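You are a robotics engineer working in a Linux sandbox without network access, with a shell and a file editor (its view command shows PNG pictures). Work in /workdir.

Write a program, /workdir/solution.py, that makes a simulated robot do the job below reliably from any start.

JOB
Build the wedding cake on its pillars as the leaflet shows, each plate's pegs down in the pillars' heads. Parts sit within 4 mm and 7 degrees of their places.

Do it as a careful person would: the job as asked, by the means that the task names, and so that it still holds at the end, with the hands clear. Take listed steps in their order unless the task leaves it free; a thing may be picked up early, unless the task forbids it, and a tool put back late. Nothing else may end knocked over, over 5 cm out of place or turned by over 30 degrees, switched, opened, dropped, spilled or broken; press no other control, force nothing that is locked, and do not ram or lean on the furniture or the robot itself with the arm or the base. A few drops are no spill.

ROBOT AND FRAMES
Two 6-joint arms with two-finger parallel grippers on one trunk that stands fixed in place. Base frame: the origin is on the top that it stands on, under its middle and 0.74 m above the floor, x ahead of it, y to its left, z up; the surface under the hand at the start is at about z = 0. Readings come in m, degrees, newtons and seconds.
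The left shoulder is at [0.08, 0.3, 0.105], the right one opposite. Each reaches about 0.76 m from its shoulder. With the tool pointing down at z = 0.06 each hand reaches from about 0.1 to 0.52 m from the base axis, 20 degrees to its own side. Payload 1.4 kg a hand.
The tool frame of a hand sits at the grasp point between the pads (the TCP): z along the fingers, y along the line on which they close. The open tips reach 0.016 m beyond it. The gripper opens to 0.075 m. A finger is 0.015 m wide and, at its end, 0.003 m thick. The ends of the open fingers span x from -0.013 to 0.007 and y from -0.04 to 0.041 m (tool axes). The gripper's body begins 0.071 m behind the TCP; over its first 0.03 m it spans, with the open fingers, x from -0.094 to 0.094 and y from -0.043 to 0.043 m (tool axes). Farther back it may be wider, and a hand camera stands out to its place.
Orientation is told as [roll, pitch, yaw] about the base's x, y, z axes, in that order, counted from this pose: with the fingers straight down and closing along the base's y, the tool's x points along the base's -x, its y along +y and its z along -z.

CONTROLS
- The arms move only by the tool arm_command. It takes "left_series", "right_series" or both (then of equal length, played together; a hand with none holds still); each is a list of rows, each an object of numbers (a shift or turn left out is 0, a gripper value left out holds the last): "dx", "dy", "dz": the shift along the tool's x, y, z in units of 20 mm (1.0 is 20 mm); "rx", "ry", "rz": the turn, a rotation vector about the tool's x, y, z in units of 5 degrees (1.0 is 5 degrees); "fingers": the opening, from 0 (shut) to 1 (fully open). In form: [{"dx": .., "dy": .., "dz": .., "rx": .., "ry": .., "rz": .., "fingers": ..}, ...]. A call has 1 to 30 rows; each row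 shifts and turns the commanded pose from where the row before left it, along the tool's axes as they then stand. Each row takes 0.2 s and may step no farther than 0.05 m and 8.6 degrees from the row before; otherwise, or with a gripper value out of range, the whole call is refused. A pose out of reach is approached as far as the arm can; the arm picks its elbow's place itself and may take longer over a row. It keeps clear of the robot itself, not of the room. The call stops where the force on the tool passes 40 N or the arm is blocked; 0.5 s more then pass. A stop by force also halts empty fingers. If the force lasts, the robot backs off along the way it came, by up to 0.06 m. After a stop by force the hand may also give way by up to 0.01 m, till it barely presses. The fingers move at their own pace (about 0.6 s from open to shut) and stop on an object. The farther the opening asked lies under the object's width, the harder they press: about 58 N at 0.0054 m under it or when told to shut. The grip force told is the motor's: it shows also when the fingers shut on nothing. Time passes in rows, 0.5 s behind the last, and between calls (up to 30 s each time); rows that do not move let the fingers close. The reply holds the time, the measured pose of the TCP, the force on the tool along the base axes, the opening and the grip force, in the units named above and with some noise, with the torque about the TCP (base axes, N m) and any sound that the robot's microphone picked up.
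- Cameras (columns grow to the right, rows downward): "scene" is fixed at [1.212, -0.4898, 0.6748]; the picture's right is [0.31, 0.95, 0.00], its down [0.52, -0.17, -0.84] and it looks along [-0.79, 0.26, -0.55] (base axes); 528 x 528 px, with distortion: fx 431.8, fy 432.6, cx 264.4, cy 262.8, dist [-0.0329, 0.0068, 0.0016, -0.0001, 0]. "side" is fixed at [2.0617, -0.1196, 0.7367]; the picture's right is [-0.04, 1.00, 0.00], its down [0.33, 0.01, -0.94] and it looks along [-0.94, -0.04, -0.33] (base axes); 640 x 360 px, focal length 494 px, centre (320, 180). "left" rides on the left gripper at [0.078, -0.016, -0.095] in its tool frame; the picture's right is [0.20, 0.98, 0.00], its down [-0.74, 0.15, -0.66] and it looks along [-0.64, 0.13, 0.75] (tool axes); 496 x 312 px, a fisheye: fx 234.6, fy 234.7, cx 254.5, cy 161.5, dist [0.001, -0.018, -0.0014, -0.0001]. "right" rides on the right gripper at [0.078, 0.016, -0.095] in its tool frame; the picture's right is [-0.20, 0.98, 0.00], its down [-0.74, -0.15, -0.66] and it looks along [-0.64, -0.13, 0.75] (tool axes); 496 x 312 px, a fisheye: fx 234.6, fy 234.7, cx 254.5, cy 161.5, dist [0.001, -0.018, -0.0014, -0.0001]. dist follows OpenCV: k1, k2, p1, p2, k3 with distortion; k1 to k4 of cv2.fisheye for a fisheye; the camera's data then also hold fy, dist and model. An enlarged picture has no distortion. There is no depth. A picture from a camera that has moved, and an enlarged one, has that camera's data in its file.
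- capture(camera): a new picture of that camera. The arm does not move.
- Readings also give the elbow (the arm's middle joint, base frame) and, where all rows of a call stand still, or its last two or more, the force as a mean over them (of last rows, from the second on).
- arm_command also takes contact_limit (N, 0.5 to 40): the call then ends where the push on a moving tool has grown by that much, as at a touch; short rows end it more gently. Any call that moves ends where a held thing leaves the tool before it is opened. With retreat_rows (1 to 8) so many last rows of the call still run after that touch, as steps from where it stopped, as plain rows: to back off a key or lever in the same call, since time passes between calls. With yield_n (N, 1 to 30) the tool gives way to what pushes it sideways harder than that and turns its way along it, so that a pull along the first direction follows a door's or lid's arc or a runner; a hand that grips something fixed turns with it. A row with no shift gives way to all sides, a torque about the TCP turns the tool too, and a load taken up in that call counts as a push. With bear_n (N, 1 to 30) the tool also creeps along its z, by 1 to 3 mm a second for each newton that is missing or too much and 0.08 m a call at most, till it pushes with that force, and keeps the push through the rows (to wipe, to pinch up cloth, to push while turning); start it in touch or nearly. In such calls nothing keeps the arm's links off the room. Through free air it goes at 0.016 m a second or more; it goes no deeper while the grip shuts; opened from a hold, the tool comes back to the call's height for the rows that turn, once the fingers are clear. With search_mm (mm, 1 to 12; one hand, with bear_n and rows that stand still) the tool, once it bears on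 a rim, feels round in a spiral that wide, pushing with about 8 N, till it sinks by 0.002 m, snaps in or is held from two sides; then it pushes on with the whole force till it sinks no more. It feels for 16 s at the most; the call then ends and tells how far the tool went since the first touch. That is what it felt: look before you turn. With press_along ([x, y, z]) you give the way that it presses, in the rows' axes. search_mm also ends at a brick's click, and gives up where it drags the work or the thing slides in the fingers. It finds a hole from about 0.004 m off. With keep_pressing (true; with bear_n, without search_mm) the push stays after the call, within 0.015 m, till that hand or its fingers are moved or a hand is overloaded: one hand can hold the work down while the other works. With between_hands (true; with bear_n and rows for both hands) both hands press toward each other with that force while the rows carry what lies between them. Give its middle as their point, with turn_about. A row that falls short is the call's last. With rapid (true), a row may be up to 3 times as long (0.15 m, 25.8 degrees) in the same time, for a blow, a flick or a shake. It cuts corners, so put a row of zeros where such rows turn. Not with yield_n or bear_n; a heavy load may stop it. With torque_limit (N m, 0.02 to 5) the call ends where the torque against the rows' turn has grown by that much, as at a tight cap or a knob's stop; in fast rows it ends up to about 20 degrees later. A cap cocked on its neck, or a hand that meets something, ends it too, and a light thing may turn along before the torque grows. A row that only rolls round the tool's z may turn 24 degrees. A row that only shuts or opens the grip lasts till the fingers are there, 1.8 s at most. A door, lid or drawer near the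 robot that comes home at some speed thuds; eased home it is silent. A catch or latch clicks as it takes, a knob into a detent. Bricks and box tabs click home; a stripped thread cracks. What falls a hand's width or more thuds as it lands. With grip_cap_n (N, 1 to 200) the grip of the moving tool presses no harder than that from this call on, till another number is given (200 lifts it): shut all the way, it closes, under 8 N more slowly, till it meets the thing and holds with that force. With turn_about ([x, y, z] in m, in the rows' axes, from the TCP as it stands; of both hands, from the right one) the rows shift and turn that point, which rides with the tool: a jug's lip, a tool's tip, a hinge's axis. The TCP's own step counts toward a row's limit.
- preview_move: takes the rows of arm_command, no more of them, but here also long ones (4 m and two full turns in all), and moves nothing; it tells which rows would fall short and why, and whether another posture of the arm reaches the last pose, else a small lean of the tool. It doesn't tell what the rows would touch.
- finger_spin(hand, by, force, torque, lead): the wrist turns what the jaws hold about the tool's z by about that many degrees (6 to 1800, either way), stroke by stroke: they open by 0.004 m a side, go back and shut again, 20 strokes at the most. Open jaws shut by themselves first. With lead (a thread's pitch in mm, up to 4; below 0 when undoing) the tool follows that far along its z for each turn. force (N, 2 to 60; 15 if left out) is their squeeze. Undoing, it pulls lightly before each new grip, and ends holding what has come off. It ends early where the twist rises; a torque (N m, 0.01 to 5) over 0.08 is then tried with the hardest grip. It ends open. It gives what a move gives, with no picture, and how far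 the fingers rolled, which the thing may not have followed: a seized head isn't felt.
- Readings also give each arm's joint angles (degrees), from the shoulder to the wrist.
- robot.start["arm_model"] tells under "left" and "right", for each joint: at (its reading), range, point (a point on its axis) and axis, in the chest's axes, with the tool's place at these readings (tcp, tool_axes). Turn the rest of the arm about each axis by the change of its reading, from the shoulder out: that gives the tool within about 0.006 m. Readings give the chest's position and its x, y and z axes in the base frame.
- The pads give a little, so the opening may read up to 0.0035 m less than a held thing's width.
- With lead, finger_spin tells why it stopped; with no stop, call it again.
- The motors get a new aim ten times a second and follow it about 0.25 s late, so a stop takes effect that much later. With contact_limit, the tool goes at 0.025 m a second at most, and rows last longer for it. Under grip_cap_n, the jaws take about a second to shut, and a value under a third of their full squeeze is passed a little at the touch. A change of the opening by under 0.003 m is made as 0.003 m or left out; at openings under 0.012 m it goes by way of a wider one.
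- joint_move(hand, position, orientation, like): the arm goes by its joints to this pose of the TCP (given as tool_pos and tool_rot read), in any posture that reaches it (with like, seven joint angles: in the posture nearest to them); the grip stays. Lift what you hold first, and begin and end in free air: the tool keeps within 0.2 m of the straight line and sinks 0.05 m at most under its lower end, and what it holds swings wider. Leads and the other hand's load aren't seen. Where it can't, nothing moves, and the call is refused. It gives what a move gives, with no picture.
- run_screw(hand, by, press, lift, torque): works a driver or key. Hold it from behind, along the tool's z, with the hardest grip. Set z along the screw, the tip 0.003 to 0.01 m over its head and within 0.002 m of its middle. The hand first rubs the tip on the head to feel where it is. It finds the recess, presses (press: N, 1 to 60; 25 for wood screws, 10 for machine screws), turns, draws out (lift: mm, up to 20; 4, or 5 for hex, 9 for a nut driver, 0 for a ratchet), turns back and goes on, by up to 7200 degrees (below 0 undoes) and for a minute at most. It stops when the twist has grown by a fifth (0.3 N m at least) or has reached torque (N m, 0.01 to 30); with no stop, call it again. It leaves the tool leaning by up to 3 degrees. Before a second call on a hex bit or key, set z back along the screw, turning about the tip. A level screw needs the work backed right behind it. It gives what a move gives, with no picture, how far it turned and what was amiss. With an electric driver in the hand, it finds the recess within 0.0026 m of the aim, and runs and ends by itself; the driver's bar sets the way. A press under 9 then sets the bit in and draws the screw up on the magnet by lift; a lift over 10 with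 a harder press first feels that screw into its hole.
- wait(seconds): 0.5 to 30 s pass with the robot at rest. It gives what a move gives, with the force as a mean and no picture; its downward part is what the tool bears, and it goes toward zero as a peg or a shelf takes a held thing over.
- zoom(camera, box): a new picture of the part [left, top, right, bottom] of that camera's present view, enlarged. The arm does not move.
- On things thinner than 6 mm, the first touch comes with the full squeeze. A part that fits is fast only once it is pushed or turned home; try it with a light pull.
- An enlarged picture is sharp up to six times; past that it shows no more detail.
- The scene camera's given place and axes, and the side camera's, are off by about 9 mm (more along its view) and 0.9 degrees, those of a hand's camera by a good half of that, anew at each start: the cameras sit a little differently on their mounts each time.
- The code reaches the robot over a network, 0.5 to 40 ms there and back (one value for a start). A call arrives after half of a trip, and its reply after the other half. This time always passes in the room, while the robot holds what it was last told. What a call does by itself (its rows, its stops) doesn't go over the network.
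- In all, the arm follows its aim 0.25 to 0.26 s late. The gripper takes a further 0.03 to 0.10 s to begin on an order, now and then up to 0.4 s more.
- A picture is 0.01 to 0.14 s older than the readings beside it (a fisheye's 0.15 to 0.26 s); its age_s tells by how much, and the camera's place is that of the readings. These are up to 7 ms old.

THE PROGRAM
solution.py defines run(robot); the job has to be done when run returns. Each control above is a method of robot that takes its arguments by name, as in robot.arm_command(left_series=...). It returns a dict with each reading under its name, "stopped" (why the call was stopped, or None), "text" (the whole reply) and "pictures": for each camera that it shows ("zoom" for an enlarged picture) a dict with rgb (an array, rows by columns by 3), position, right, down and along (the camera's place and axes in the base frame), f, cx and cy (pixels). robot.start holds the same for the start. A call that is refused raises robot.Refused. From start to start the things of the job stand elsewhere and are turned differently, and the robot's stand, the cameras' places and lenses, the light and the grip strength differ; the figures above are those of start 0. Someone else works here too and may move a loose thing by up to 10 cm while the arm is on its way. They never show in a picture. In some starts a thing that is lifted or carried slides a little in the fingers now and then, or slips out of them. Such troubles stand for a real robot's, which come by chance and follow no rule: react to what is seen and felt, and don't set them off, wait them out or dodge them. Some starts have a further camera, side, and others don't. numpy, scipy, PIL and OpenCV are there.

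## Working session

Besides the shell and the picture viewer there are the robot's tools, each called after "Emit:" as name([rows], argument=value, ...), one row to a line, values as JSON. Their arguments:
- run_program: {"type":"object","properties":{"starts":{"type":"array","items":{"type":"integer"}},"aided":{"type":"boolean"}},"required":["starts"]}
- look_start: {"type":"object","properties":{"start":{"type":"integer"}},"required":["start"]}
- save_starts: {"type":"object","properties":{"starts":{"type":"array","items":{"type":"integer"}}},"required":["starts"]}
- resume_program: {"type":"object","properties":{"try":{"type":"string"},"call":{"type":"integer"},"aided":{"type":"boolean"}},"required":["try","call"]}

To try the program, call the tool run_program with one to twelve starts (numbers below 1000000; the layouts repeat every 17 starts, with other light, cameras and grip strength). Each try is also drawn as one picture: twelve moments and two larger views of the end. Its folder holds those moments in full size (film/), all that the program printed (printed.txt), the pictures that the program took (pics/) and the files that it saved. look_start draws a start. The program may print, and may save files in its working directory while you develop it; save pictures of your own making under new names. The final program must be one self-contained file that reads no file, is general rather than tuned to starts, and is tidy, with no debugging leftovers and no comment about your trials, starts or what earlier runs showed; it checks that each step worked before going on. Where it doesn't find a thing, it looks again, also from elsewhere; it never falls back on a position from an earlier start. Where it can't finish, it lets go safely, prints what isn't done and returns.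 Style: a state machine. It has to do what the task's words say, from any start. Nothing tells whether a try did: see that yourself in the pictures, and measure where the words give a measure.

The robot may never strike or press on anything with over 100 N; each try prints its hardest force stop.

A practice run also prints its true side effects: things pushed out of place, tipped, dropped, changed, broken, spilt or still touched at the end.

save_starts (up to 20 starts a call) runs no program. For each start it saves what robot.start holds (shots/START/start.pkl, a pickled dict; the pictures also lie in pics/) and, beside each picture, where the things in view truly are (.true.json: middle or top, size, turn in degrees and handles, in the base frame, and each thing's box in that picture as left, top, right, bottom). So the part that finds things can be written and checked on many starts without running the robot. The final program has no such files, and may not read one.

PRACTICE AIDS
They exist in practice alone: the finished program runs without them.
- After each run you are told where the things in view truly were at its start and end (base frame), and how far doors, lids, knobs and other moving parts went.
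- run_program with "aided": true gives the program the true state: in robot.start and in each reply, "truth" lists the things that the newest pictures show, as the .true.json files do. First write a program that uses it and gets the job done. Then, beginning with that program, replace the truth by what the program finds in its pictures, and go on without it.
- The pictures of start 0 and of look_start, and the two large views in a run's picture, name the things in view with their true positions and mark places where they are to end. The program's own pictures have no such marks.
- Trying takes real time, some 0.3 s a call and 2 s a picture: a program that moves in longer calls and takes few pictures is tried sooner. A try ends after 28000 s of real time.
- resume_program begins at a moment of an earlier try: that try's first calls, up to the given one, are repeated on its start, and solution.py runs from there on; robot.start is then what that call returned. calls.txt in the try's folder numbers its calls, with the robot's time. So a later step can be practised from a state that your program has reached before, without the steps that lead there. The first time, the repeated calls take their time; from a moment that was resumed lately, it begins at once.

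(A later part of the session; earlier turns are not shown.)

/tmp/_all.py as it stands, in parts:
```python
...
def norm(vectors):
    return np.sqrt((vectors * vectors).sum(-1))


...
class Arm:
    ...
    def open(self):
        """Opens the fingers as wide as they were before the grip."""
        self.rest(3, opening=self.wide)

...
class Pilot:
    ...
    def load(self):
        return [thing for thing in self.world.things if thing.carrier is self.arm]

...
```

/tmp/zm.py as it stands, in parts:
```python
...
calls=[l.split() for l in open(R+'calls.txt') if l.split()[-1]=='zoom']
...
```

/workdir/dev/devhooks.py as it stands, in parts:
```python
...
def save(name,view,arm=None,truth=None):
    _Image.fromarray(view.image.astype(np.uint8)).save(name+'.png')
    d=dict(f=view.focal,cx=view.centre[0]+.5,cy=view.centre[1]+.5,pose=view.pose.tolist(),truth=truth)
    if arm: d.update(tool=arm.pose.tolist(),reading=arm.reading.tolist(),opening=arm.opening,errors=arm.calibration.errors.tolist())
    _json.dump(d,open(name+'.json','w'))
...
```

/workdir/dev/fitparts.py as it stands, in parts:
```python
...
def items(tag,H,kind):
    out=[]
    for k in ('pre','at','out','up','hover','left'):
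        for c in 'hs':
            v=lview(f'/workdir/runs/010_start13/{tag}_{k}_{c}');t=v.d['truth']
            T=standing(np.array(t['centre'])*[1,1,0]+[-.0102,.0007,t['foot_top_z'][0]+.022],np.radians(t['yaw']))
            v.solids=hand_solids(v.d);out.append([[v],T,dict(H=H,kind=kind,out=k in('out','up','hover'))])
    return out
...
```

Emit:
run_program(starts=[1045,1046,1047,1048,1049,1050,1051,1052,1053,1054,1055,1056], aided=false)

```text
start 1045: the program ran to its end; ended at 829 s after 774 calls; force stops 1, the hardest at 40 N; side effects: none; picture: runs/044_start1045/film.png
truly, at the start (base frame, m): bottom cake tier middle [0.378, -0.184, 0.036], turned 133.0 degrees; middle cake tier middle [0.66, -0.328, 0.034], turned 143.0 degrees; top cake tier middle [0.452, -0.443, 0.031], turned 146.0 degrees; tall cake pillar middle [0.315, 0.025, 0.048], turned -35.0 degrees; tall cake pillar middle [0.266, 0.06, 0.048], turned -35.0 degrees; tall cake pillar middle [0.217, 0.094, 0.048], turned -35.0 degrees; short cake pillar middle [0.35, 0.074, 0.04], turned -35.0 degrees; short cake pillar middle [0.301, 0.109, 0.04], turned -35.0 degrees; short cake pillar middle [0.252, 0.143, 0.04], turned -35.0 degrees; rose posy middle [0.162, -0.153, 0.04], turned -27.0 degrees; heart topper middle [0.082, -0.112, 0.048], turned 153.0 degrees; pillar block middle [0.283, 0.084, 0.016], turned 145.0 degrees; trimmings block middle [0.122, -0.133, 0.016], turned 153.0 degrees; leaflet middle [0.315, -0.64, 0.133], turned 139.0 degrees
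truly, at the end (base frame, m): bottom cake tier middle [0.378, -0.184, 0.036], turned 133.0 degrees; middle cake tier middle [0.379, -0.183, 0.15], turned 133.0 degrees; top cake tier middle [0.379, -0.184, 0.242], turned -106.0 degrees; tall cake pillar middle [0.431, -0.2, 0.089], turned -77.0 degrees; tall cake pillar middle [0.366, -0.131, 0.089], turned -37.0 degrees; tall cake pillar middle [0.338, -0.222, 0.089], turned -88.0 degrees; short cake pillar middle [0.412, -0.194, 0.192], turned -76.0 degrees; short cake pillar middle [0.371, -0.151, 0.192], turned -66.0 degrees; short cake pillar middle [0.354, -0.207, 0.192], turned -89.0 degrees; rose posy middle [0.378, -0.185, 0.081], turned -36.0 degrees; heart topper middle [0.379, -0.184, 0.289], turned -46.0 degrees
Trouble in PINCH: the right arm stopped: stopped in row 4 (right hand): the force on the tool passed its limit at 40 N (the readings are from after the stop); the commanded pose is now the measured one.
The cake is built.

start 1046: the program ran to its end; ended at 877 s after 785 calls; force stops 0; side effects: none; picture: runs/044_start1046/film.png
truly, at the start (base frame, m): bottom cake tier middle [0.412, -0.123, 0.036], turned 131.0 degrees; middle cake tier middle [0.602, -0.278, 0.034], turned 139.0 degrees; top cake tier middle [0.446, -0.407, 0.031], turned 114.0 degrees; tall cake pillar middle [0.258, 0.038, 0.048], turned -58.0 degrees; tall cake pillar middle [0.226, 0.088, 0.048], turned -58.0 degrees; tall cake pillar middle [0.194, 0.139, 0.048], turned -58.0 degrees; short cake pillar middle [0.308, 0.07, 0.04], turned -58.0 degrees; short cake pillar middle [0.276, 0.12, 0.04], turned -58.0 degrees; short cake pillar middle [0.244, 0.171, 0.04], turned -58.0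 degrees; rose posy middle [0.222, -0.193, 0.04], turned -49.0 degrees; heart topper middle [0.162, -0.125, 0.048], turned 131.0 degrees; pillar block middle [0.251, 0.104, 0.016], turned 122.0 degrees; trimmings block middle [0.192, -0.159, 0.016], turned 131.0 degrees; leaflet middle [0.336, -0.629, 0.133], turned 121.0 degrees
truly, at the end (base frame, m): bottom cake tier middle [0.412, -0.123, 0.036], turned 131.0 degrees; middle cake tier middle [0.413, -0.123, 0.15], turned 132.0 degrees; top cake tier middle [0.413, -0.121, 0.242], turned -108.0 degrees; tall cake pillar middle [0.402, -0.07, 0.089], turned -87.0 degrees; tall cake pillar middle [0.465, -0.14, 0.089], turned -97.0 degrees; tall cake pillar middle [0.372, -0.16, 0.089], turned -108.0 degrees; short cake pillar middle [0.445, -0.133, 0.192], turned -89.0 degrees; short cake pillar middle [0.387, -0.145, 0.192], turned -98.0 degrees; short cake pillar middle [0.406, -0.089, 0.192], turned -98.0 degrees; rose posy middle [0.412, -0.123, 0.081], turned -50.0 degrees; heart topper middle [0.413, -0.12, 0.289], turned -47.0 degrees; trimmings block middle [0.191, -0.158, 0.016], turned 132.0 degrees
The cake is built.

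start 1047: the program ran to its end; ended at 832 s after 760 calls; force stops 0; side effects: none; picture: runs/044_start1047/film.png
truly, at the start (base frame, m): bottom cake tier middle [0.379, -0.162, 0.036], turned 133.0 degrees; middle cake tier middle [0.635, -0.338, 0.034], turned 138.0 degrees; top cake tier middle [0.467, -0.43, 0.031], turned 136.0 degrees; tall cake pillar middle [0.248, 0.036, 0.048], turned -62.0 degrees; tall cake pillar middle [0.22, 0.089, 0.048], turned -62.0 degrees; tall cake pillar middle [0.192, 0.142, 0.048], turned -62.0 degrees; short cake pillar middle [0.301, 0.064, 0.04], turned -62.0 degrees; short cake pillar middle [0.273, 0.117, 0.04], turned -62.0 degrees; short cake pillar middle [0.245, 0.17, 0.04], turned -62.0 degrees; rose posy middle [0.193, -0.078, 0.04], turned -60.0 degrees; heart topper middle [0.148, 0.0, 0.048], turned 120.0 degrees; pillar block middle [0.246, 0.103, 0.016], turned 118.0 degrees; leaflet middle [0.39, -0.628, 0.133], turned 133.0 degrees; trimmings block middle [0.171, -0.039, 0.016], turned 120.0 degrees
truly, at the end (base frame, m): bottom cake tier middle [0.379, -0.162, 0.036], turned 133.0 degrees; middle cake tier middle [0.379, -0.163, 0.15], turned 133.0 degrees; top cake tier middle [0.378, -0.163, 0.242], turned -106.0 degrees; tall cake pillar middle [0.431, -0.178, 0.089], turned -105.0 degrees; tall cake pillar middle [0.339, -0.2, 0.089], turned -103.0 degrees; tall cake pillar middle [0.366, -0.109, 0.089], turned -87.0 degrees; short cake pillar middle [0.412, -0.172, 0.192], turned -96.0 degrees; short cake pillar middle [0.371, -0.129, 0.192], turned -97.0 degrees; short cake pillar middle [0.354, -0.186, 0.192], turned -106.0 degrees; rose posy middle [0.379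, -0.162, 0.081], turned -98.0 degrees; heart topper middle [0.378, -0.163, 0.289], turned -46.0 degrees
The cake is built.

start 1048: the program ran to its end; ended at 862 s after 772 calls; force stops 0; side effects: none; picture: runs/044_start1048/film.png
truly, at the start (base frame, m): bottom cake tier middle [0.406, -0.145, 0.036], turned 133.0 degrees; middle cake tier middle [0.609, -0.298, 0.034], turned 136.0 degrees; top cake tier middle [0.505, -0.431, 0.031], turned 131.0 degrees; tall cake pillar middle [0.27, 0.036, 0.048], turned -47.0 degrees; tall cake pillar middle [0.229, 0.08, 0.048], turned -47.0 degrees; tall cake pillar middle [0.187, 0.124, 0.048], turned -47.0 degrees; short cake pillar middle [0.313, 0.077, 0.04], turned -47.0 degrees; short cake pillar middle [0.272, 0.121, 0.04], turned -47.0 degrees; short cake pillar middle [0.231, 0.165, 0.04], turned -47.0 degrees; rose posy middle [0.166, -0.062, 0.04], turned -71.0 degrees; heart topper middle [0.136, 0.023, 0.048], turned 109.0 degrees; pillar block middle [0.25, 0.101, 0.016], turned 133.0 degrees; leaflet middle [0.305, -0.57, 0.133], turned 148.0 degrees; trimmings block middle [0.151, -0.019, 0.016], turned 109.0 degrees
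truly, at the end (base frame, m): bottom cake tier middle [0.406, -0.145, 0.036], turned 133.0 degrees; middle cake tier middle [0.406, -0.146, 0.15], turned 133.0 degrees; top cake tier middle [0.405, -0.145, 0.242], turned -106.0 degrees; tall cake pillar middle [0.394, -0.091, 0.089], turned -68.0 degrees; tall cake pillar middle [0.365, -0.182, 0.089], turned -88.0 degrees; tall cake pillar middle [0.458, -0.162, 0.089], turned -97.0 degrees; short cake pillar middle [0.381, -0.169, 0.192], turned -78.0 degrees; short cake pillar middle [0.439, -0.155, 0.192], turned -87.0 degrees; short cake pillar middle [0.398, -0.112, 0.192], turned -106.0 degrees; rose posy middle [0.406, -0.145, 0.081], turned -108.0 degrees; heart topper middle [0.404, -0.145, 0.289], turned -47.0 degrees; leaflet middle [0.305, -0.57, 0.133], turned 148.0 degrees; pillar block middle [0.25, 0.101, 0.016], turned 133.0 degrees
The cake is built.

start 1049: the program ran to its end; ended at 881 s after 790 calls; force stops 0; side effects: none; picture: runs/044_start1049/film.png
truly, at the start (base frame, m): bottom cake tier middle [0.343, -0.127, 0.036], turned 140.0 degrees; middle cake tier middle [0.583, -0.271, 0.034], turned 132.0 degrees; top cake tier middle [0.378, -0.421, 0.031], turned 131.0 degrees; tall cake pillar middle [0.266, 0.052, 0.048], turned -36.0 degrees; tall cake pillar middle [0.218, 0.088, 0.048], turned -36.0 degrees; tall cake pillar middle [0.169, 0.123, 0.048], turned -36.0 degrees; short cake pillar middle [0.301, 0.101, 0.04], turned -36.0 degrees; short cake pillar middle [0.253, 0.136, 0.04], turned -36.0 degrees; short cake pillar middle [0.205, 0.172, 0.04], turned -36.0 degrees; rose posy middle [0.158, -0.026, 0.04], turned -59.0 degrees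; heart topper middle [0.112, 0.052, 0.048], turned 121.0 degrees; pillar block middle [0.235, 0.112, 0.016], turned 144.0 degrees; leaflet middle [0.286, -0.641, 0.133], turned 136.0 degrees; trimmings block middle [0.135, 0.013, 0.016], turned 121.0 degrees
truly, at the end (base frame, m): bottom cake tier middle [0.343, -0.127, 0.036], turned 140.0 degrees; middle cake tier middle [0.344, -0.127, 0.15], turned 139.0 degrees; top cake tier middle [0.342, -0.127, 0.242], turned -101.0 degrees; tall cake pillar middle [0.307, -0.168, 0.089], turned -71.0 degrees; tall cake pillar middle [0.397, -0.136, 0.089], turned -82.0 degrees; tall cake pillar middle [0.324, -0.074, 0.089], turned -65.0 degrees; short cake pillar middle [0.321, -0.152, 0.192], turned -73.0 degrees; short cake pillar middle [0.377, -0.133, 0.192], turned -83.0 degrees; short cake pillar middle [0.332, -0.094, 0.192], turned -75.0 degrees; rose posy middle [0.342, -0.126, 0.081], turned -102.0 degrees; heart topper middle [0.342, -0.127, 0.289], turned -40.0 degrees
Trouble in NUDGE: the top tier has been moved.
The cake is built.

start 1050: the program ran to its end; ended at 863 s after 795 calls; force stops 0; side effects: none; picture: runs/044_start1050/film.png
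truly, at the start (base frame, m): bottom cake tier middle [0.382, -0.122, 0.036], turned 134.0 degrees; middle cake tier middle [0.58, -0.257, 0.034], turned 139.0 degrees; top cake tier middle [0.426, -0.36, 0.031], turned 136.0 degrees; tall cake pillar middle [0.29, 0.031, 0.048], turned -40.0 degrees; tall cake pillar middle [0.244, 0.069, 0.048], turned -40.0 degrees; tall cake pillar middle [0.198, 0.108, 0.048], turned -40.0 degrees; short cake pillar middle [0.328, 0.077, 0.04], turned -40.0 degrees; short cake pillar middle [0.282, 0.115, 0.04], turned -40.0 degrees; short cake pillar middle [0.236, 0.154, 0.04], turned -40.0 degrees; rose posy middle [0.178, -0.05, 0.04], turned -78.0 degrees; heart topper middle [0.159, 0.038, 0.048], turned 102.0 degrees; pillar block middle [0.263, 0.092, 0.016], turned 140.0 degrees; leaflet middle [0.386, -0.644, 0.133], turned 151.0 degrees; trimmings block middle [0.169, -0.006, 0.016], turned 102.0 degrees
truly, at the end (base frame, m): bottom cake tier middle [0.382, -0.122, 0.036], turned 134.0 degrees; middle cake tier middle [0.382, -0.122, 0.15], turned 134.0 degrees; top cake tier middle [0.382, -0.122, 0.242], turned -107.0 degrees; tall cake pillar middle [0.434, -0.137, 0.089], turned -76.0 degrees; tall cake pillar middle [0.369, -0.069, 0.089], turned -57.0 degrees; tall cake pillar middle [0.343, -0.16, 0.089], turned -86.0 degrees; short cake pillar middle [0.357, -0.146, 0.192], turned -77.0 degrees; short cake pillar middle [0.415, -0.132, 0.192], turned -87.0 degrees; short cake pillar middle [0.374, -0.089, 0.192], turned -97.0 degrees; rose posy middle [0.381, -0.122, 0.081], turned -106.0 degrees; heart topper middle [0.382, -0.121, 0.289], turned -46.0 degrees
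Trouble in PINCH: the middle tier is not where it was.
The cake is built.

start 1051: the program ran to its end; ended at 845 s after 741 calls; force stops 0; side effects: none; picture: runs/044_start1051/film.png
truly, at the start (base frame, m): bottom cake tier middle [0.374, -0.116, 0.036], turned 144.0 degrees; middle cake tier middle [0.616, -0.281, 0.034], turned 131.0 degrees; top cake tier middle [0.456, -0.402, 0.031], turned 123.0 degrees; tall cake pillar middle [0.265, 0.059, 0.048], turned -44.0 degrees; tall cake pillar middle [0.222, 0.1, 0.048], turned -44.0 degrees; tall cake pillar middle [0.178, 0.142, 0.048], turned -44.0 degrees; short cake pillar middle [0.307, 0.102, 0.04], turned -44.0 degrees; short cake pillar middle [0.263, 0.144, 0.04], turned -44.0 degrees; short cake pillar middle [0.22, 0.185, 0.04], turned -44.0 degrees; rose posy middle [0.185, 0.021, 0.04], turned -27.0 degrees; heart topper middle [0.105, 0.061, 0.048], turned 153.0 degrees; pillar block middle [0.242, 0.122, 0.016], turned 136.0 degrees; leaflet middle [0.297, -0.611, 0.133], turned 131.0 degrees; trimmings block middle [0.145, 0.041, 0.016], turned 153.0 degrees
truly, at the end (base frame, m): bottom cake tier middle [0.374, -0.116, 0.036], turned 144.0 degrees; middle cake tier middle [0.375, -0.116, 0.15], turned 144.0 degrees; top cake tier middle [0.375, -0.115, 0.242], turned -96.0 degrees; tall cake pillar middle [0.429, -0.122, 0.089], turned -78.0 degrees; tall cake pillar middle [0.341, -0.16, 0.089], turned -86.0 degrees; tall cake pillar middle [0.352, -0.066, 0.089], turned -75.0 degrees; short cake pillar middle [0.355, -0.143, 0.192], turned -77.0 degrees; short cake pillar middle [0.409, -0.12, 0.192], turned -87.0 degrees; short cake pillar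 middle [0.361, -0.084, 0.192], turned -82.0 degrees; rose posy middle [0.374, -0.115, 0.081], turned -16.0 degrees; heart topper middle [0.376, -0.116, 0.289], turned -37.0 degrees; pillar block middle [0.242, 0.122, 0.016], turned 136.0 degrees
The cake is built.

start 1052: the program ran to its end; ended at 895 s after 807 calls; force stops 0; side effects: none; picture: runs/044_start1052/film.png
truly, at the start (base frame, m): bottom cake tier middle [0.367, -0.199, 0.036], turned 130.0 degrees; middle cake tier middle [0.622, -0.325, 0.034], turned 135.0 degrees; top cake tier middle [0.445, -0.441, 0.031], turned 113.0 degrees; tall cake pillar middle [0.284, 0.042, 0.048], turned -38.0 degrees; tall cake pillar middle [0.236, 0.079, 0.048], turned -38.0 degrees; tall cake pillar middle [0.189, 0.116, 0.048], turned -38.0 degrees; short cake pillar middle [0.321, 0.089, 0.04], turned -38.0 degrees; short cake pillar middle [0.274, 0.126, 0.04], turned -38.0 degrees; short cake pillar middle [0.227, 0.163, 0.04], turned -38.0 degrees; rose posy middle [0.231, -0.078, 0.04], turned -67.0 degrees; heart topper middle [0.196, 0.005, 0.048], turned 113.0 degrees; pillar block middle [0.255, 0.103, 0.016], turned 142.0 degrees; leaflet middle [0.31, -0.601, 0.133], turned 136.0 degrees; trimmings block middle [0.213, -0.036, 0.016], turned 113.0 degrees
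truly, at the end (base frame, m): bottom cake tier middle [0.367, -0.199, 0.036], turned 130.0 degrees; middle cake tier middle [0.367, -0.2, 0.15], turned 130.0 degrees; top cake tier middle [0.366, -0.2, 0.242], turned -111.0 degrees; tall cake pillar middle [0.418, -0.217, 0.089], turned -104.0 degrees; tall cake pillar middle [0.358, -0.145, 0.089], turned -38.0 degrees; tall cake pillar middle [0.325, -0.234, 0.089], turned -101.0 degrees; short cake pillar middle [0.399, -0.212, 0.192], turned -93.0 degrees; short cake pillar middle [0.361, -0.166, 0.192], turned -111.0 degrees; short cake pillar middle [0.34, -0.221, 0.192], turned -81.0 degrees; rose posy middle [0.367, -0.198, 0.081], turned -104.0 degrees; heart topper middle [0.366, -0.201, 0.289], turned -50.0 degrees; leaflet middle [0.31, -0.601, 0.133], turned 136.0 degrees; pillar block middle [0.255, 0.103, 0.016], turned 142.0 degrees
The cake is built.

start 1053: the program ran to its end; ended at 856 s after 766 calls; force stops 0; side effects: none; picture: runs/044_start1053/film.png
truly, at the start (base frame, m): bottom cake tier middle [0.395, -0.109, 0.036], turned 137.0 degrees; middle cake tier middle [0.605, -0.301, 0.034], turned 141.0 degrees; top cake tier middle [0.428, -0.364, 0.031], turned 135.0 degrees; tall cake pillar middle [0.301, 0.037, 0.048], turned -28.0 degrees; tall cake pillar middle [0.248, 0.066, 0.048], turned -28.0 degrees; tall cake pillar middle [0.195, 0.094, 0.048], turned -28.0 degrees; short cake pillar middle [0.329, 0.09, 0.04], turned -28.0 degrees; short cake pillar middle [0.277, 0.118, 0.04], turned -28.0 degrees; short cake pillar middle [0.224, 0.147, 0.04], turned -28.0 degrees; rose posy middle [0.149, -0.146, 0.04], turned -52.0 degrees; heart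 topper middle [0.093, -0.076, 0.048], turned 128.0 degrees; pillar block middle [0.262, 0.092, 0.016], turned 152.0 degrees; leaflet middle [0.347, -0.611, 0.133], turned 141.0 degrees; trimmings block middle [0.121, -0.111, 0.016], turned 128.0 degrees
truly, at the end (base frame, m): bottom cake tier middle [0.395, -0.109, 0.036], turned 137.0 degrees; middle cake tier middle [0.397, -0.109, 0.15], turned 137.0 degrees; top cake tier middle [0.397, -0.107, 0.242], turned -103.0 degrees; tall cake pillar middle [0.379, -0.056, 0.089], turned -28.0 degrees; tall cake pillar middle [0.357, -0.149, 0.089], turned -63.0 degrees; tall cake pillar middle [0.449, -0.121, 0.089], turned -74.0 degrees; short cake pillar middle [0.387, -0.076, 0.192], turned -43.0 degrees; short cake pillar middle [0.373, -0.134, 0.192], turned -63.0 degrees; short cake pillar middle [0.43, -0.117, 0.192], turned -90.0 degrees; rose posy middle [0.395, -0.109, 0.081], turned -23.0 degrees; heart topper middle [0.397, -0.107, 0.289], turned -42.0 degrees; leaflet middle [0.347, -0.611, 0.133], turned 141.0 degrees; pillar block middle [0.262, 0.092, 0.016], turned 152.0 degrees
The cake is built.

start 1054: the program ran to its end; ended at 898 s after 853 calls; force stops 0; side effects: none; picture: runs/044_start1054/film.png
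truly, at the start (base frame, m): bottom cake tier middle [0.376, -0.157, 0.036], turned 133.0 degrees; middle cake tier middle [0.599, -0.284, 0.034], turned 138.0 degrees; top cake tier middle [0.46, -0.392, 0.031], turned 131.0 degrees; tall cake pillar middle [0.278, -0.017, 0.048], turned -48.0 degrees; tall cake pillar middle [0.238, 0.028, 0.048], turned -48.0 degrees; tall cake pillar middle [0.198, 0.073, 0.048], turned -48.0 degrees; short cake pillar middle [0.323, 0.023, 0.04], turned -48.0 degrees; short cake pillar middle [0.283, 0.068, 0.04], turned -48.0 degrees; short cake pillar middle [0.243, 0.113, 0.04], turned -48.0 degrees; rose posy middle [0.198, -0.094, 0.04], turned -41.0 degrees; heart topper middle [0.13, -0.035, 0.048], turned 139.0 degrees; pillar block middle [0.261, 0.048, 0.016], turned 132.0 degrees; leaflet middle [0.388, -0.636, 0.133], turned 147.0 degrees; trimmings block middle [0.164, -0.065, 0.016], turned 139.0 degrees
truly, at the end (base frame, m): bottom cake tier middle [0.376, -0.157, 0.036], turned 133.0 degrees; middle cake tier middle [0.376, -0.157, 0.15], turned 133.0 degrees; top cake tier middle [0.376, -0.155, 0.242], turned -107.0 degrees; tall cake pillar middle [0.336, -0.194, 0.089], turned -77.0 degrees; tall cake pillar middle [0.429, -0.173, 0.089], turned -98.0 degrees; tall cake pillar middle [0.364, -0.103, 0.089], turned -47.0 degrees; short cake pillar middle [0.351, -0.18, 0.192], turned -78.0 degrees; short cake pillar middle [0.368, -0.124, 0.192], turned -78.0 degrees; short cake pillar middle [0.408, -0.167, 0.192], turned -90.0 degrees; rose posy middle [0.376, -0.158, 0.081], turned -67.0 degrees; heart topper middle [0.376, -0.155, 0.289], turned -47.0 degrees
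Trouble in PINCH: the right arm stopped: stopped in row 22 (right hand): the held thing left the tool; the commanded pose is now the measured one.
The cake is built.

start 1055: the program ran to its end; ended at 898 s after 834 calls; force stops 0; side effects: none; picture: runs/044_start1055/film.png
truly, at the start (base frame, m): bottom cake tier middle [0.359, -0.142, 0.036], turned 130.0 degrees; middle cake tier middle [0.613, -0.281, 0.034], turned 140.0 degrees; top cake tier middle [0.444, -0.372, 0.031], turned 137.0 degrees; tall cake pillar middle [0.254, 0.025, 0.048], turned -47.0 degrees; tall cake pillar middle [0.212, 0.069, 0.048], turned -47.0 degrees; tall cake pillar middle [0.171, 0.112, 0.048], turned -47.0 degrees; short cake pillar middle [0.297, 0.066, 0.04], turned -47.0 degrees; short cake pillar middle [0.256, 0.11, 0.04], turned -47.0 degrees; short cake pillar middle [0.215, 0.153, 0.04], turned -47.0 degrees; rose posy middle [0.182, -0.044, 0.04], turned -37.0 degrees; heart topper middle [0.109, 0.01, 0.048], turned 143.0 degrees; pillar block middle [0.234, 0.089, 0.016], turned 133.0 degrees; leaflet middle [0.388, -0.64, 0.133], turned 122.0 degrees; trimmings block middle [0.146, -0.017, 0.016], turned 143.0 degrees
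truly, at the end (base frame, m): bottom cake tier middle [0.359, -0.142, 0.036], turned 130.0 degrees; middle cake tier middle [0.358, -0.142, 0.15], turned 130.0 degrees; top cake tier middle [0.359, -0.141, 0.242], turned -110.0 degrees; tall cake pillar middle [0.411, -0.161, 0.089], turned -80.0 degrees; tall cake pillar middle [0.317, -0.177, 0.089], turned -90.0 degrees; tall cake pillar middle [0.35, -0.088, 0.089], turned -78.0 degrees; short cake pillar middle [0.332, -0.163, 0.192], turned -81.0 degrees; short cake pillar middle [0.39, -0.153, 0.192], turned -92.0 degrees; short cake pillar middle [0.353, -0.108, 0.192], turned -83.0 degrees; rose posy middle [0.359, -0.142, 0.081], turned -81.0 degrees; heart topper middle [0.359, -0.142, 0.289], turned -49.0 degrees; pillar block middle [0.234, 0.089, 0.016], turned 133.0 degrees
The cake is built.

start 1056: the program ran to its end; ended at 851 s after 781 calls; force stops 0; side effects: none; picture: runs/044_start1056/film.png
truly, at the start (base frame, m): bottom cake tier middle [0.383, -0.16, 0.036], turned 138.0 degrees; middle cake tier middle [0.63, -0.297, 0.034], turned 134.0 degrees; top cake tier middle [0.473, -0.422, 0.031], turned 110.0 degrees; tall cake pillar middle [0.3, 0.046, 0.048], turned -29.0 degrees; tall cake pillar middle [0.247, 0.075, 0.048], turned -29.0 degrees; tall cake pillar middle [0.195, 0.105, 0.048], turned -29.0 degrees; short cake pillar middle [0.329, 0.099, 0.04], turned -29.0 degrees; short cake pillar middle [0.277, 0.128, 0.04], turned -29.0 degrees; short cake pillar middle [0.224, 0.157, 0.04], turned -29.0 degrees; rose posy middle [0.146, -0.155, 0.04], turned -46.0 degrees; heart topper middle [0.084, -0.09, 0.048], turned 134.0 degrees;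 pillar block middle [0.262, 0.102, 0.016], turned 151.0 degrees; leaflet middle [0.294, -0.558, 0.133], turned 144.0 degrees; trimmings block middle [0.115, -0.123, 0.016], turned 134.0 degrees
truly, at the end (base frame, m): bottom cake tier middle [0.383, -0.16, 0.036], turned 138.0 degrees; middle cake tier middle [0.384, -0.16, 0.15], turned 138.0 degrees; top cake tier middle [0.384, -0.158, 0.242], turned -102.0 degrees; tall cake pillar middle [0.366, -0.108, 0.089], turned -32.0 degrees; tall cake pillar middle [0.437, -0.172, 0.089], turned -73.0 degrees; tall cake pillar middle [0.346, -0.201, 0.089], turned -83.0 degrees; short cake pillar middle [0.374, -0.128, 0.192], turned -51.0 degrees; short cake pillar middle [0.418, -0.167, 0.192], turned -73.0 degrees; short cake pillar middle [0.361, -0.185, 0.192], turned -82.0 degrees; rose posy middle [0.382, -0.16, 0.081], turned -133.0 degrees; heart topper middle [0.384, -0.158, 0.289], turned -42.0 degrees; leaflet middle [0.294, -0.558, 0.133], turned 144.0 degrees; pillar block middle [0.262, 0.102, 0.016], turned 151.0 degrees
The cake is built.
```

```bash
cd /workdir; python3 - <<'E'
import numpy as np
D={
1045:([.378,-.184,133],[.379,-.183,133],[.379,-.184,-106],[[.431,-.2],[.366,-.131],[.338,-.222]],[[.412,-.194],[.371,-.151],[.354,-.207]],[.378,-.185],[.379,-.184,-46]),
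1046:([.412,-.123,131],[.413,-.123,132],[.413,-.121,-108],[[.402,-.07],[.465,-.14],[.372,-.16]],[[.445,-.133],[.387,-.145],[.406,-.089]],[.412,-.123],[.413,-.12,-47]),
1047:([.379,-.162,133],[.379,-.163,133],[.378,-.163,-106],[[.431,-.178],[.339,-.2],[.366,-.109]],[[.412,-.172],[.371,-.129],[.354,-.186]],[.379,-.162],[.378,-.163,-46]),
1048:([.406,-.145,133],[.406,-.146,133],[.405,-.145,-106],[[.394,-.091],[.365,-.182],[.458,-.162]],[[.381,-.169],[.439,-.155],[.398,-.112]],[.406,-.145],[.404,-.145,-47]),
1049:([.343,-.127,140],[.344,-.127,139],[.342,-.127,-101],[[.307,-.168],[.397,-.136],[.324,-.074]],[[.321,-.152],[.377,-.133],[.332,-.094]],[.342,-.126],[.342,-.127,-40]),
1050:([.382,-.122,134],[.382,-.122,134],[.382,-.122,-107],[[.434,-.137],[.369,-.069],[.343,-.16]],[[.357,-.146],[.415,-.132],[.374,-.089]],[.381,-.122],[.382,-.121,-46]),
1051:([.374,-.116,144],[.375,-.116,144],[.375,-.115,-96],[[.429,-.122],[.341,-.16],[.352,-.066]],[[.355,-.143],[.409,-.12],[.361,-.084]],[.374,-.115],[.376,-.116,-37]),
1052:([.367,-.199,130],[.367,-.2,130],[.366,-.2,-111],[[.418,-.217],[.358,-.145],[.325,-.234]],[[.399,-.212],[.361,-.166],[.34,-.221]],[.367,-.198],[.366,-.201,-50]),
1053:([.395,-.109,137],[.397,-.109,137],[.397,-.107,-103],[[.379,-.056],[.357,-.149],[.449,-.121]],[[.387,-.076],[.373,-.134],[.43,-.117]],[.395,-.109],[.397,-.107,-42]),
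1054:([.376,-.157,133],[.376,-.157,133],[.376,-.155,-107],[[.336,-.194],[.429,-.173],[.364,-.103]],[[.351,-.18],[.368,-.124],[.408,-.167]],[.376,-.158],[.376,-.155,-47]),
1055:([.359,-.142,130],[.358,-.142,130],[.359,-.141,-110],[[.411,-.161],[.317,-.177],[.35,-.088]],[[.332,-.163],[.39,-.153],[.353,-.108]],[.359,-.142],[.359,-.142,-49]),
1056:([.383,-.16,138],[.384,-.16,138],[.384,-.158,-102],[[.366,-.108],[.437,-.172],[.346,-.201]],[[.374,-.128],[.418,-.167],[.361,-.185]],[.382,-.16],[.384,-.158,-42]),
}
w=lambda a,p:(a+p/2)%p-p/2
def ring(pts,c,yaw,r):
    S=[np.array(c[:2])+r*np.array([np.cos(a),np.sin(a)]) for a in np.radians(yaw-30+np.array([0,120,240]))]
    return max(min(np.linalg.norm(np.array(p)-s) for s in S) for p in pts)*1e3
for k,(b,m,t,T,S,p,h) in D.items():
    d=lambda x,y:np.hypot(x[0]-y[0],x[1]-y[1])*1e3
    print(k,'mid %.1f top %.1f (on mid %.1f) heart %.1f (on top %.1f) posy %.1f tall %.1f short %.1f | yaw mid %d top %d heart %d'%(d(m,b),d(t,b),d(t,m),d(h,b),d(h,t),d(p,b),ring(T,b,b[2],.055),ring(S,b,b[2],.034),w(m[2]-b[2],120),w(t[2]-b[2],120),w(h[2]-b[2],180)))
import json,glob
for r in ('1045','1054'):
  d='/workdir/runs/044_start'+r
  C=[l.split() for l in open(d+'/calls.txt')]
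  print(r,'waits',[c[:2] for c in C if c[3]=='wait'])
  k=[int(c[0]) for c in C if c[3]=='wait'][0]
  print(' '.join(f"{c[0]}:{float(c[1])-float(p[1]):.1f}{c[3][0]}" for p,c in zip(C[k-32:k+45],C[k-31:k+46])))
  zs=[c for c in C if c[3]=='zoom'];fs=sorted(glob.glob(d+'/pics/*_zoom.json'))
  print([(z[0],f[-13:-10],np.round(json.load(open(f))['position'],2).tolist()) for z,f in zip(zs,fs) if k-35<int(z[0])<k+50])
E
cat /tmp/zm.py
```

```text
1045 mid 1.4 top 1.0 (on mid 1.0) heart 1.0 (on top 0.0) posy 1.0 tall 0.7 short 1.5 | yaw mid 0 top 1 heart 1
1046 mid 1.0 top 2.2 (on mid 2.0) heart 3.2 (on top 1.0) posy 0.0 tall 1.8 short 1.4 | yaw mid 1 top 1 heart 2
1047 mid 1.0 top 1.4 (on mid 1.0) heart 1.4 (on top 0.0) posy 0.0 tall 0.9 short 0.8 | yaw mid 0 top 1 heart 1
1048 mid 1.0 top 1.0 (on mid 1.4) heart 2.0 (on top 1.0) posy 0.0 tall 1.1 short 0.8 | yaw mid 0 top 1 heart 0
1049 mid 1.0 top 1.0 (on mid 2.0) heart 1.0 (on top 0.0) posy 1.4 tall 1.3 short 1.2 | yaw mid -1 top -1 heart 0
1050 mid 0.0 top 0.0 (on mid 0.0) heart 1.0 (on top 1.0) posy 1.0 tall 0.9 short 0.7 | yaw mid 0 top -1 heart 0
1051 mid 1.0 top 1.4 (on mid 1.0) heart 2.0 (on top 1.4) posy 1.0 tall 0.8 short 1.3 | yaw mid 0 top 0 heart -1
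1052 mid 1.0 top 1.4 (on mid 1.0) heart 2.2 (on top 1.0) posy 1.0 tall 1.1 short 1.4 | yaw mid 0 top -1 heart 0
1053 mid 2.0 top 2.8 (on mid 2.0) heart 2.8 (on top 0.0) posy 0.0 tall 0.6 short 2.0 | yaw mid 0 top 0 heart 1
1054 mid 0.0 top 2.0 (on mid 2.0) heart 2.0 (on top 0.0) posy 1.0 tall 0.6 short 0.5 | yaw mid 0 top 0 heart 0
1055 mid 1.0 top 1.0 (on mid 1.4) heart 0.0 (on top 1.0) posy 0.0 tall 0.6 short 1.3 | yaw mid 0 top 0 heart 1
1056 mid 1.0 top 2.2 (on mid 2.0) heart 2.2 (on top 0.0) posy 1.0 tall 0.6 short 1.7 | yaw mid 0 top 0 heart 0
1045 waits [['557', '597.8']]
527:0.7a 528:0.7a 529:1.3a 530:1.3a 531:1.2a 532:0.7a 533:0.0z 534:0.2z 535:2.0a 536:0.0z 537:6.2a 538:0.0z 539:1.1a 540:0.7a 541:0.7a 542:0.7a 543:0.8a 544:0.0z 545:2.2a 546:0.8a 547:0.7a 548:0.7a 549:0.7a 550:0.0z 551:1.3a 552:0.7a 553:0.7a 554:0.7a 555:0.8a 556:1.5a 557:1.0w 558:1.1a 559:1.2a 560:1.1a 561:1.1a 562:1.1a 563:1.1a 564:3.2a 565:0.0z 566:5.2a 567:0.0z 568:1.1a 569:0.7a 570:0.1z 571:2.2a 572:0.7a 573:0.7a 574:0.7a 575:0.7a 576:0.0z 577:1.3a 578:0.7a 579:0.8a 580:0.7a 581:0.7a 582:0.8a 583:1.3a 584:1.1a 585:0.7a 586:0.7a 587:0.9a 588:0.7a 589:1.0a 590:0.7a 591:0.7a 592:0.7a 593:1.1a 594:0.7a 595:1.4a 596:5.3a 597:0.7a 598:0.1z 599:8.9a 600:0.7a 601:0.0z 602:4.7a 603:0.7a
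[('533', '577', [0.24, -0.19, 0.29]), ('534', '578', [0.24, -0.19, 0.29]), ('536', '581', [1.58, -0.28, 0.88]), ('538', '583', [1.58, -0.28, 0.88]), ('544', '589', [0.3, -0.46, 0.14]), ('550', '595', [0.3, -0.46, 0.08]), ('565', '611', [1.58, -0.28, 0.88]), ('567', '613', [1.58, -0.28, 0.88]), ('570', '616', [0.3, -0.46, 0.14]), ('576', '622', [0.3, -0.46, 0.08]), ('598', '645', [0.35, -0.47, 0.16]), ('601', '648', [0.39, -0.34, 0.25])]
1054 waits [['365', '390.3']]
335:1.0a 336:0.8a 337:0.7a 338:0.0z 339:2.2a 340:0.7a 341:0.7a 342:0.7a 343:0.8a 344:0.0z 345:1.3a 346:0.7a 347:0.7a 348:0.7a 349:0.7a 350:0.8a 351:1.3a 352:0.9a 353:0.7a 354:0.7a 355:0.7a 356:0.7a 357:1.0a 358:0.7a 359:0.7a 360:0.7a 361:1.1a 362:0.8a 363:1.5a 364:4.7a 365:1.0w 366:1.4a 367:1.1a 368:4.4a 369:0.0z 370:0.6z 371:1.4z 372:0.3z 373:1.4z 374:6.8a 375:0.0z 376:1.2a 377:0.7a 378:0.7a 379:0.7a 380:0.7a 381:0.0z 382:2.2a 383:0.7a 384:0.1z 385:1.2a 386:0.7a 387:1.0a 388:0.7a 389:0.7a 390:0.7a 391:0.9a 392:0.7a 393:1.3a 394:0.8a 395:1.3a 396:0.7a 397:1.3a 398:2.5a 399:3.2a 400:0.0z 401:0.4z 402:4.5a 403:0.0z 404:1.1a 405:0.7a 406:0.7a 407:0.7a 408:0.7a 409:0.0z 410:2.3a 411:0.7a
[('331', '367', [1.28, -0.29, 0.65]), ('332', '368', [1.28, -0.29, 0.65]), ('334', '371', [1.28, -0.29, 0.65]), ('338', '375', [0.45, -0.3, 0.16]), ('344', '381', [0.44, -0.3, 0.1]), ('369', '407', [1.28, -0.29, 0.65]), ('370', '408', [1.28, -0.29, 0.65]), ('371', '409', [1.28, -0.29, 0.65]), ('372', '410', [1.28, -0.29, 0.65]), ('373', '411', [1.28, -0.29, 0.65]), ('375', '414', [1.28, -0.29, 0.65]), ('381', '420', [0.49, -0.28, 0.14]), ('384', '423', [0.49, -0.28, 0.08]), ('400', '440', [1.28, -0.29, 0.65]), ('401', '441', [1.28, -0.29, 0.65]), ('403', '443', [1.28, -0.29, 0.65]), ('409', '449', [0.46, -0.3, 0.16]), ('414', '455',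 [0.46, -0.3, 0.1])]
import sys,glob,re
from PIL import Image,ImageDraw
R=sys.argv[1].rstrip('/')+'/'; a,b=int(sys.argv[2]),int(sys.argv[3]); out=sys.argv[4]; n=int(sys.argv[5]) if len(sys.argv)>5 else 4
fs=sorted(glob.glob(R+'pics/*_zoom.png'),key=lambda f:int(re.findall(r'\d+',f.split('/')[-1])[0]))
calls=[l.split() for l in open(R+'calls.txt') if l.split()[-1]=='zoom']
sel=[(c,f) for c,f in zip(calls,fs) if a<=int(c[0])<=b]
S=380
W=Image.new('RGB',(S*n,S*((len(sel)+n-1)//n)))
for j,(c,f) in enumerate(sel):
    im=Image.open(f).convert('RGB'); im.thumbnail((S,S)); ImageDraw.Draw(im).text((4,4),f"{c[0]} {c[1]}s",fill=(255,255,0)); W.paste(im,((j%n)*S,(j//n)*S))
W.save(out); print(len(sel))
```

```bash
cd /workdir; python3 /tmp/zm.py runs/044_start1045 538 600 /tmp/a.png 8; python3 /tmp/zm.py runs/044_start1054 334 404 /tmp/b.png 7; python3 - <<'E'
from PIL import Image, ImageDraw
import glob
a=Image.open('/tmp/a.png');b=Image.open('/tmp/b.png');a=a.resize((1600,int(a.height*1600/a.width)));b=b.resize((1600,int(b.height*1600/b.width)))
E=Image.new('RGB',(1600,2*300))
for i,d in enumerate(sorted(glob.glob('/workdir/runs/044_start*'))):
    im=Image.open(sorted(glob.glob(d+'/film/11_*'))[0]).convert('RGB');W,H=im.size
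    c=im.crop((int(W*.38),int(H*.22),int(W*.66),int(H*.72))).resize((266,300),Image.LANCZOS)
    ImageDraw.Draw(c).text((4,4),d[-4:],fill=(255,0,0));E.paste(c,(266*(i%6),300*(i//6)))
M=Image.new('RGB',(1600,a.height+b.height+600));M.paste(a,(0,0));M.paste(b,(0,a.height));M.paste(E,(0,a.height+b.height));M.save('/tmp/c.png')
E
```

```text
8
14
```

View /tmp/c.png

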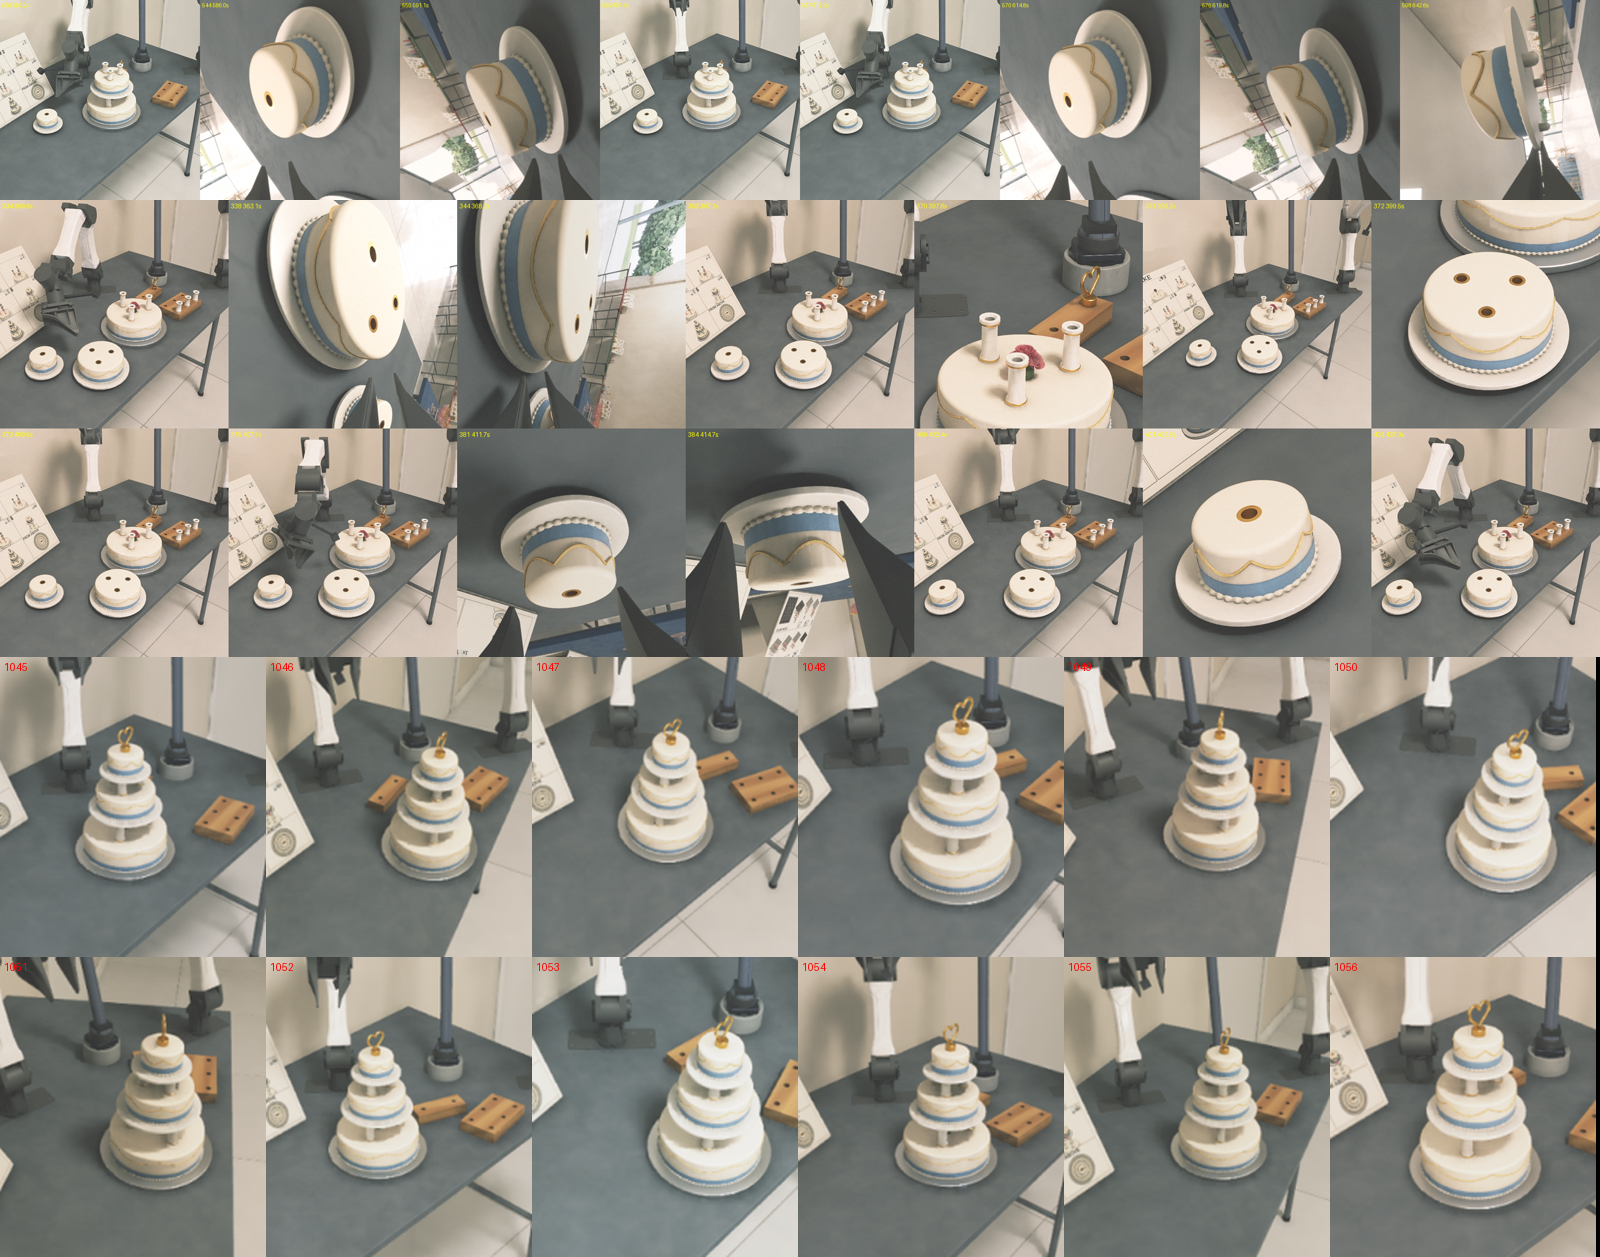

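```bash
cd /workdir; cmp solution.py runs/044_start1056/solution.py && echo "identical to the tested file"; python3 -m py_compile solution.py && echo compiles; grep -cE "truth|pickle|_LOG|np\.load|imread" solution.py
```

```text
identical to the tested file
compiles
0
```

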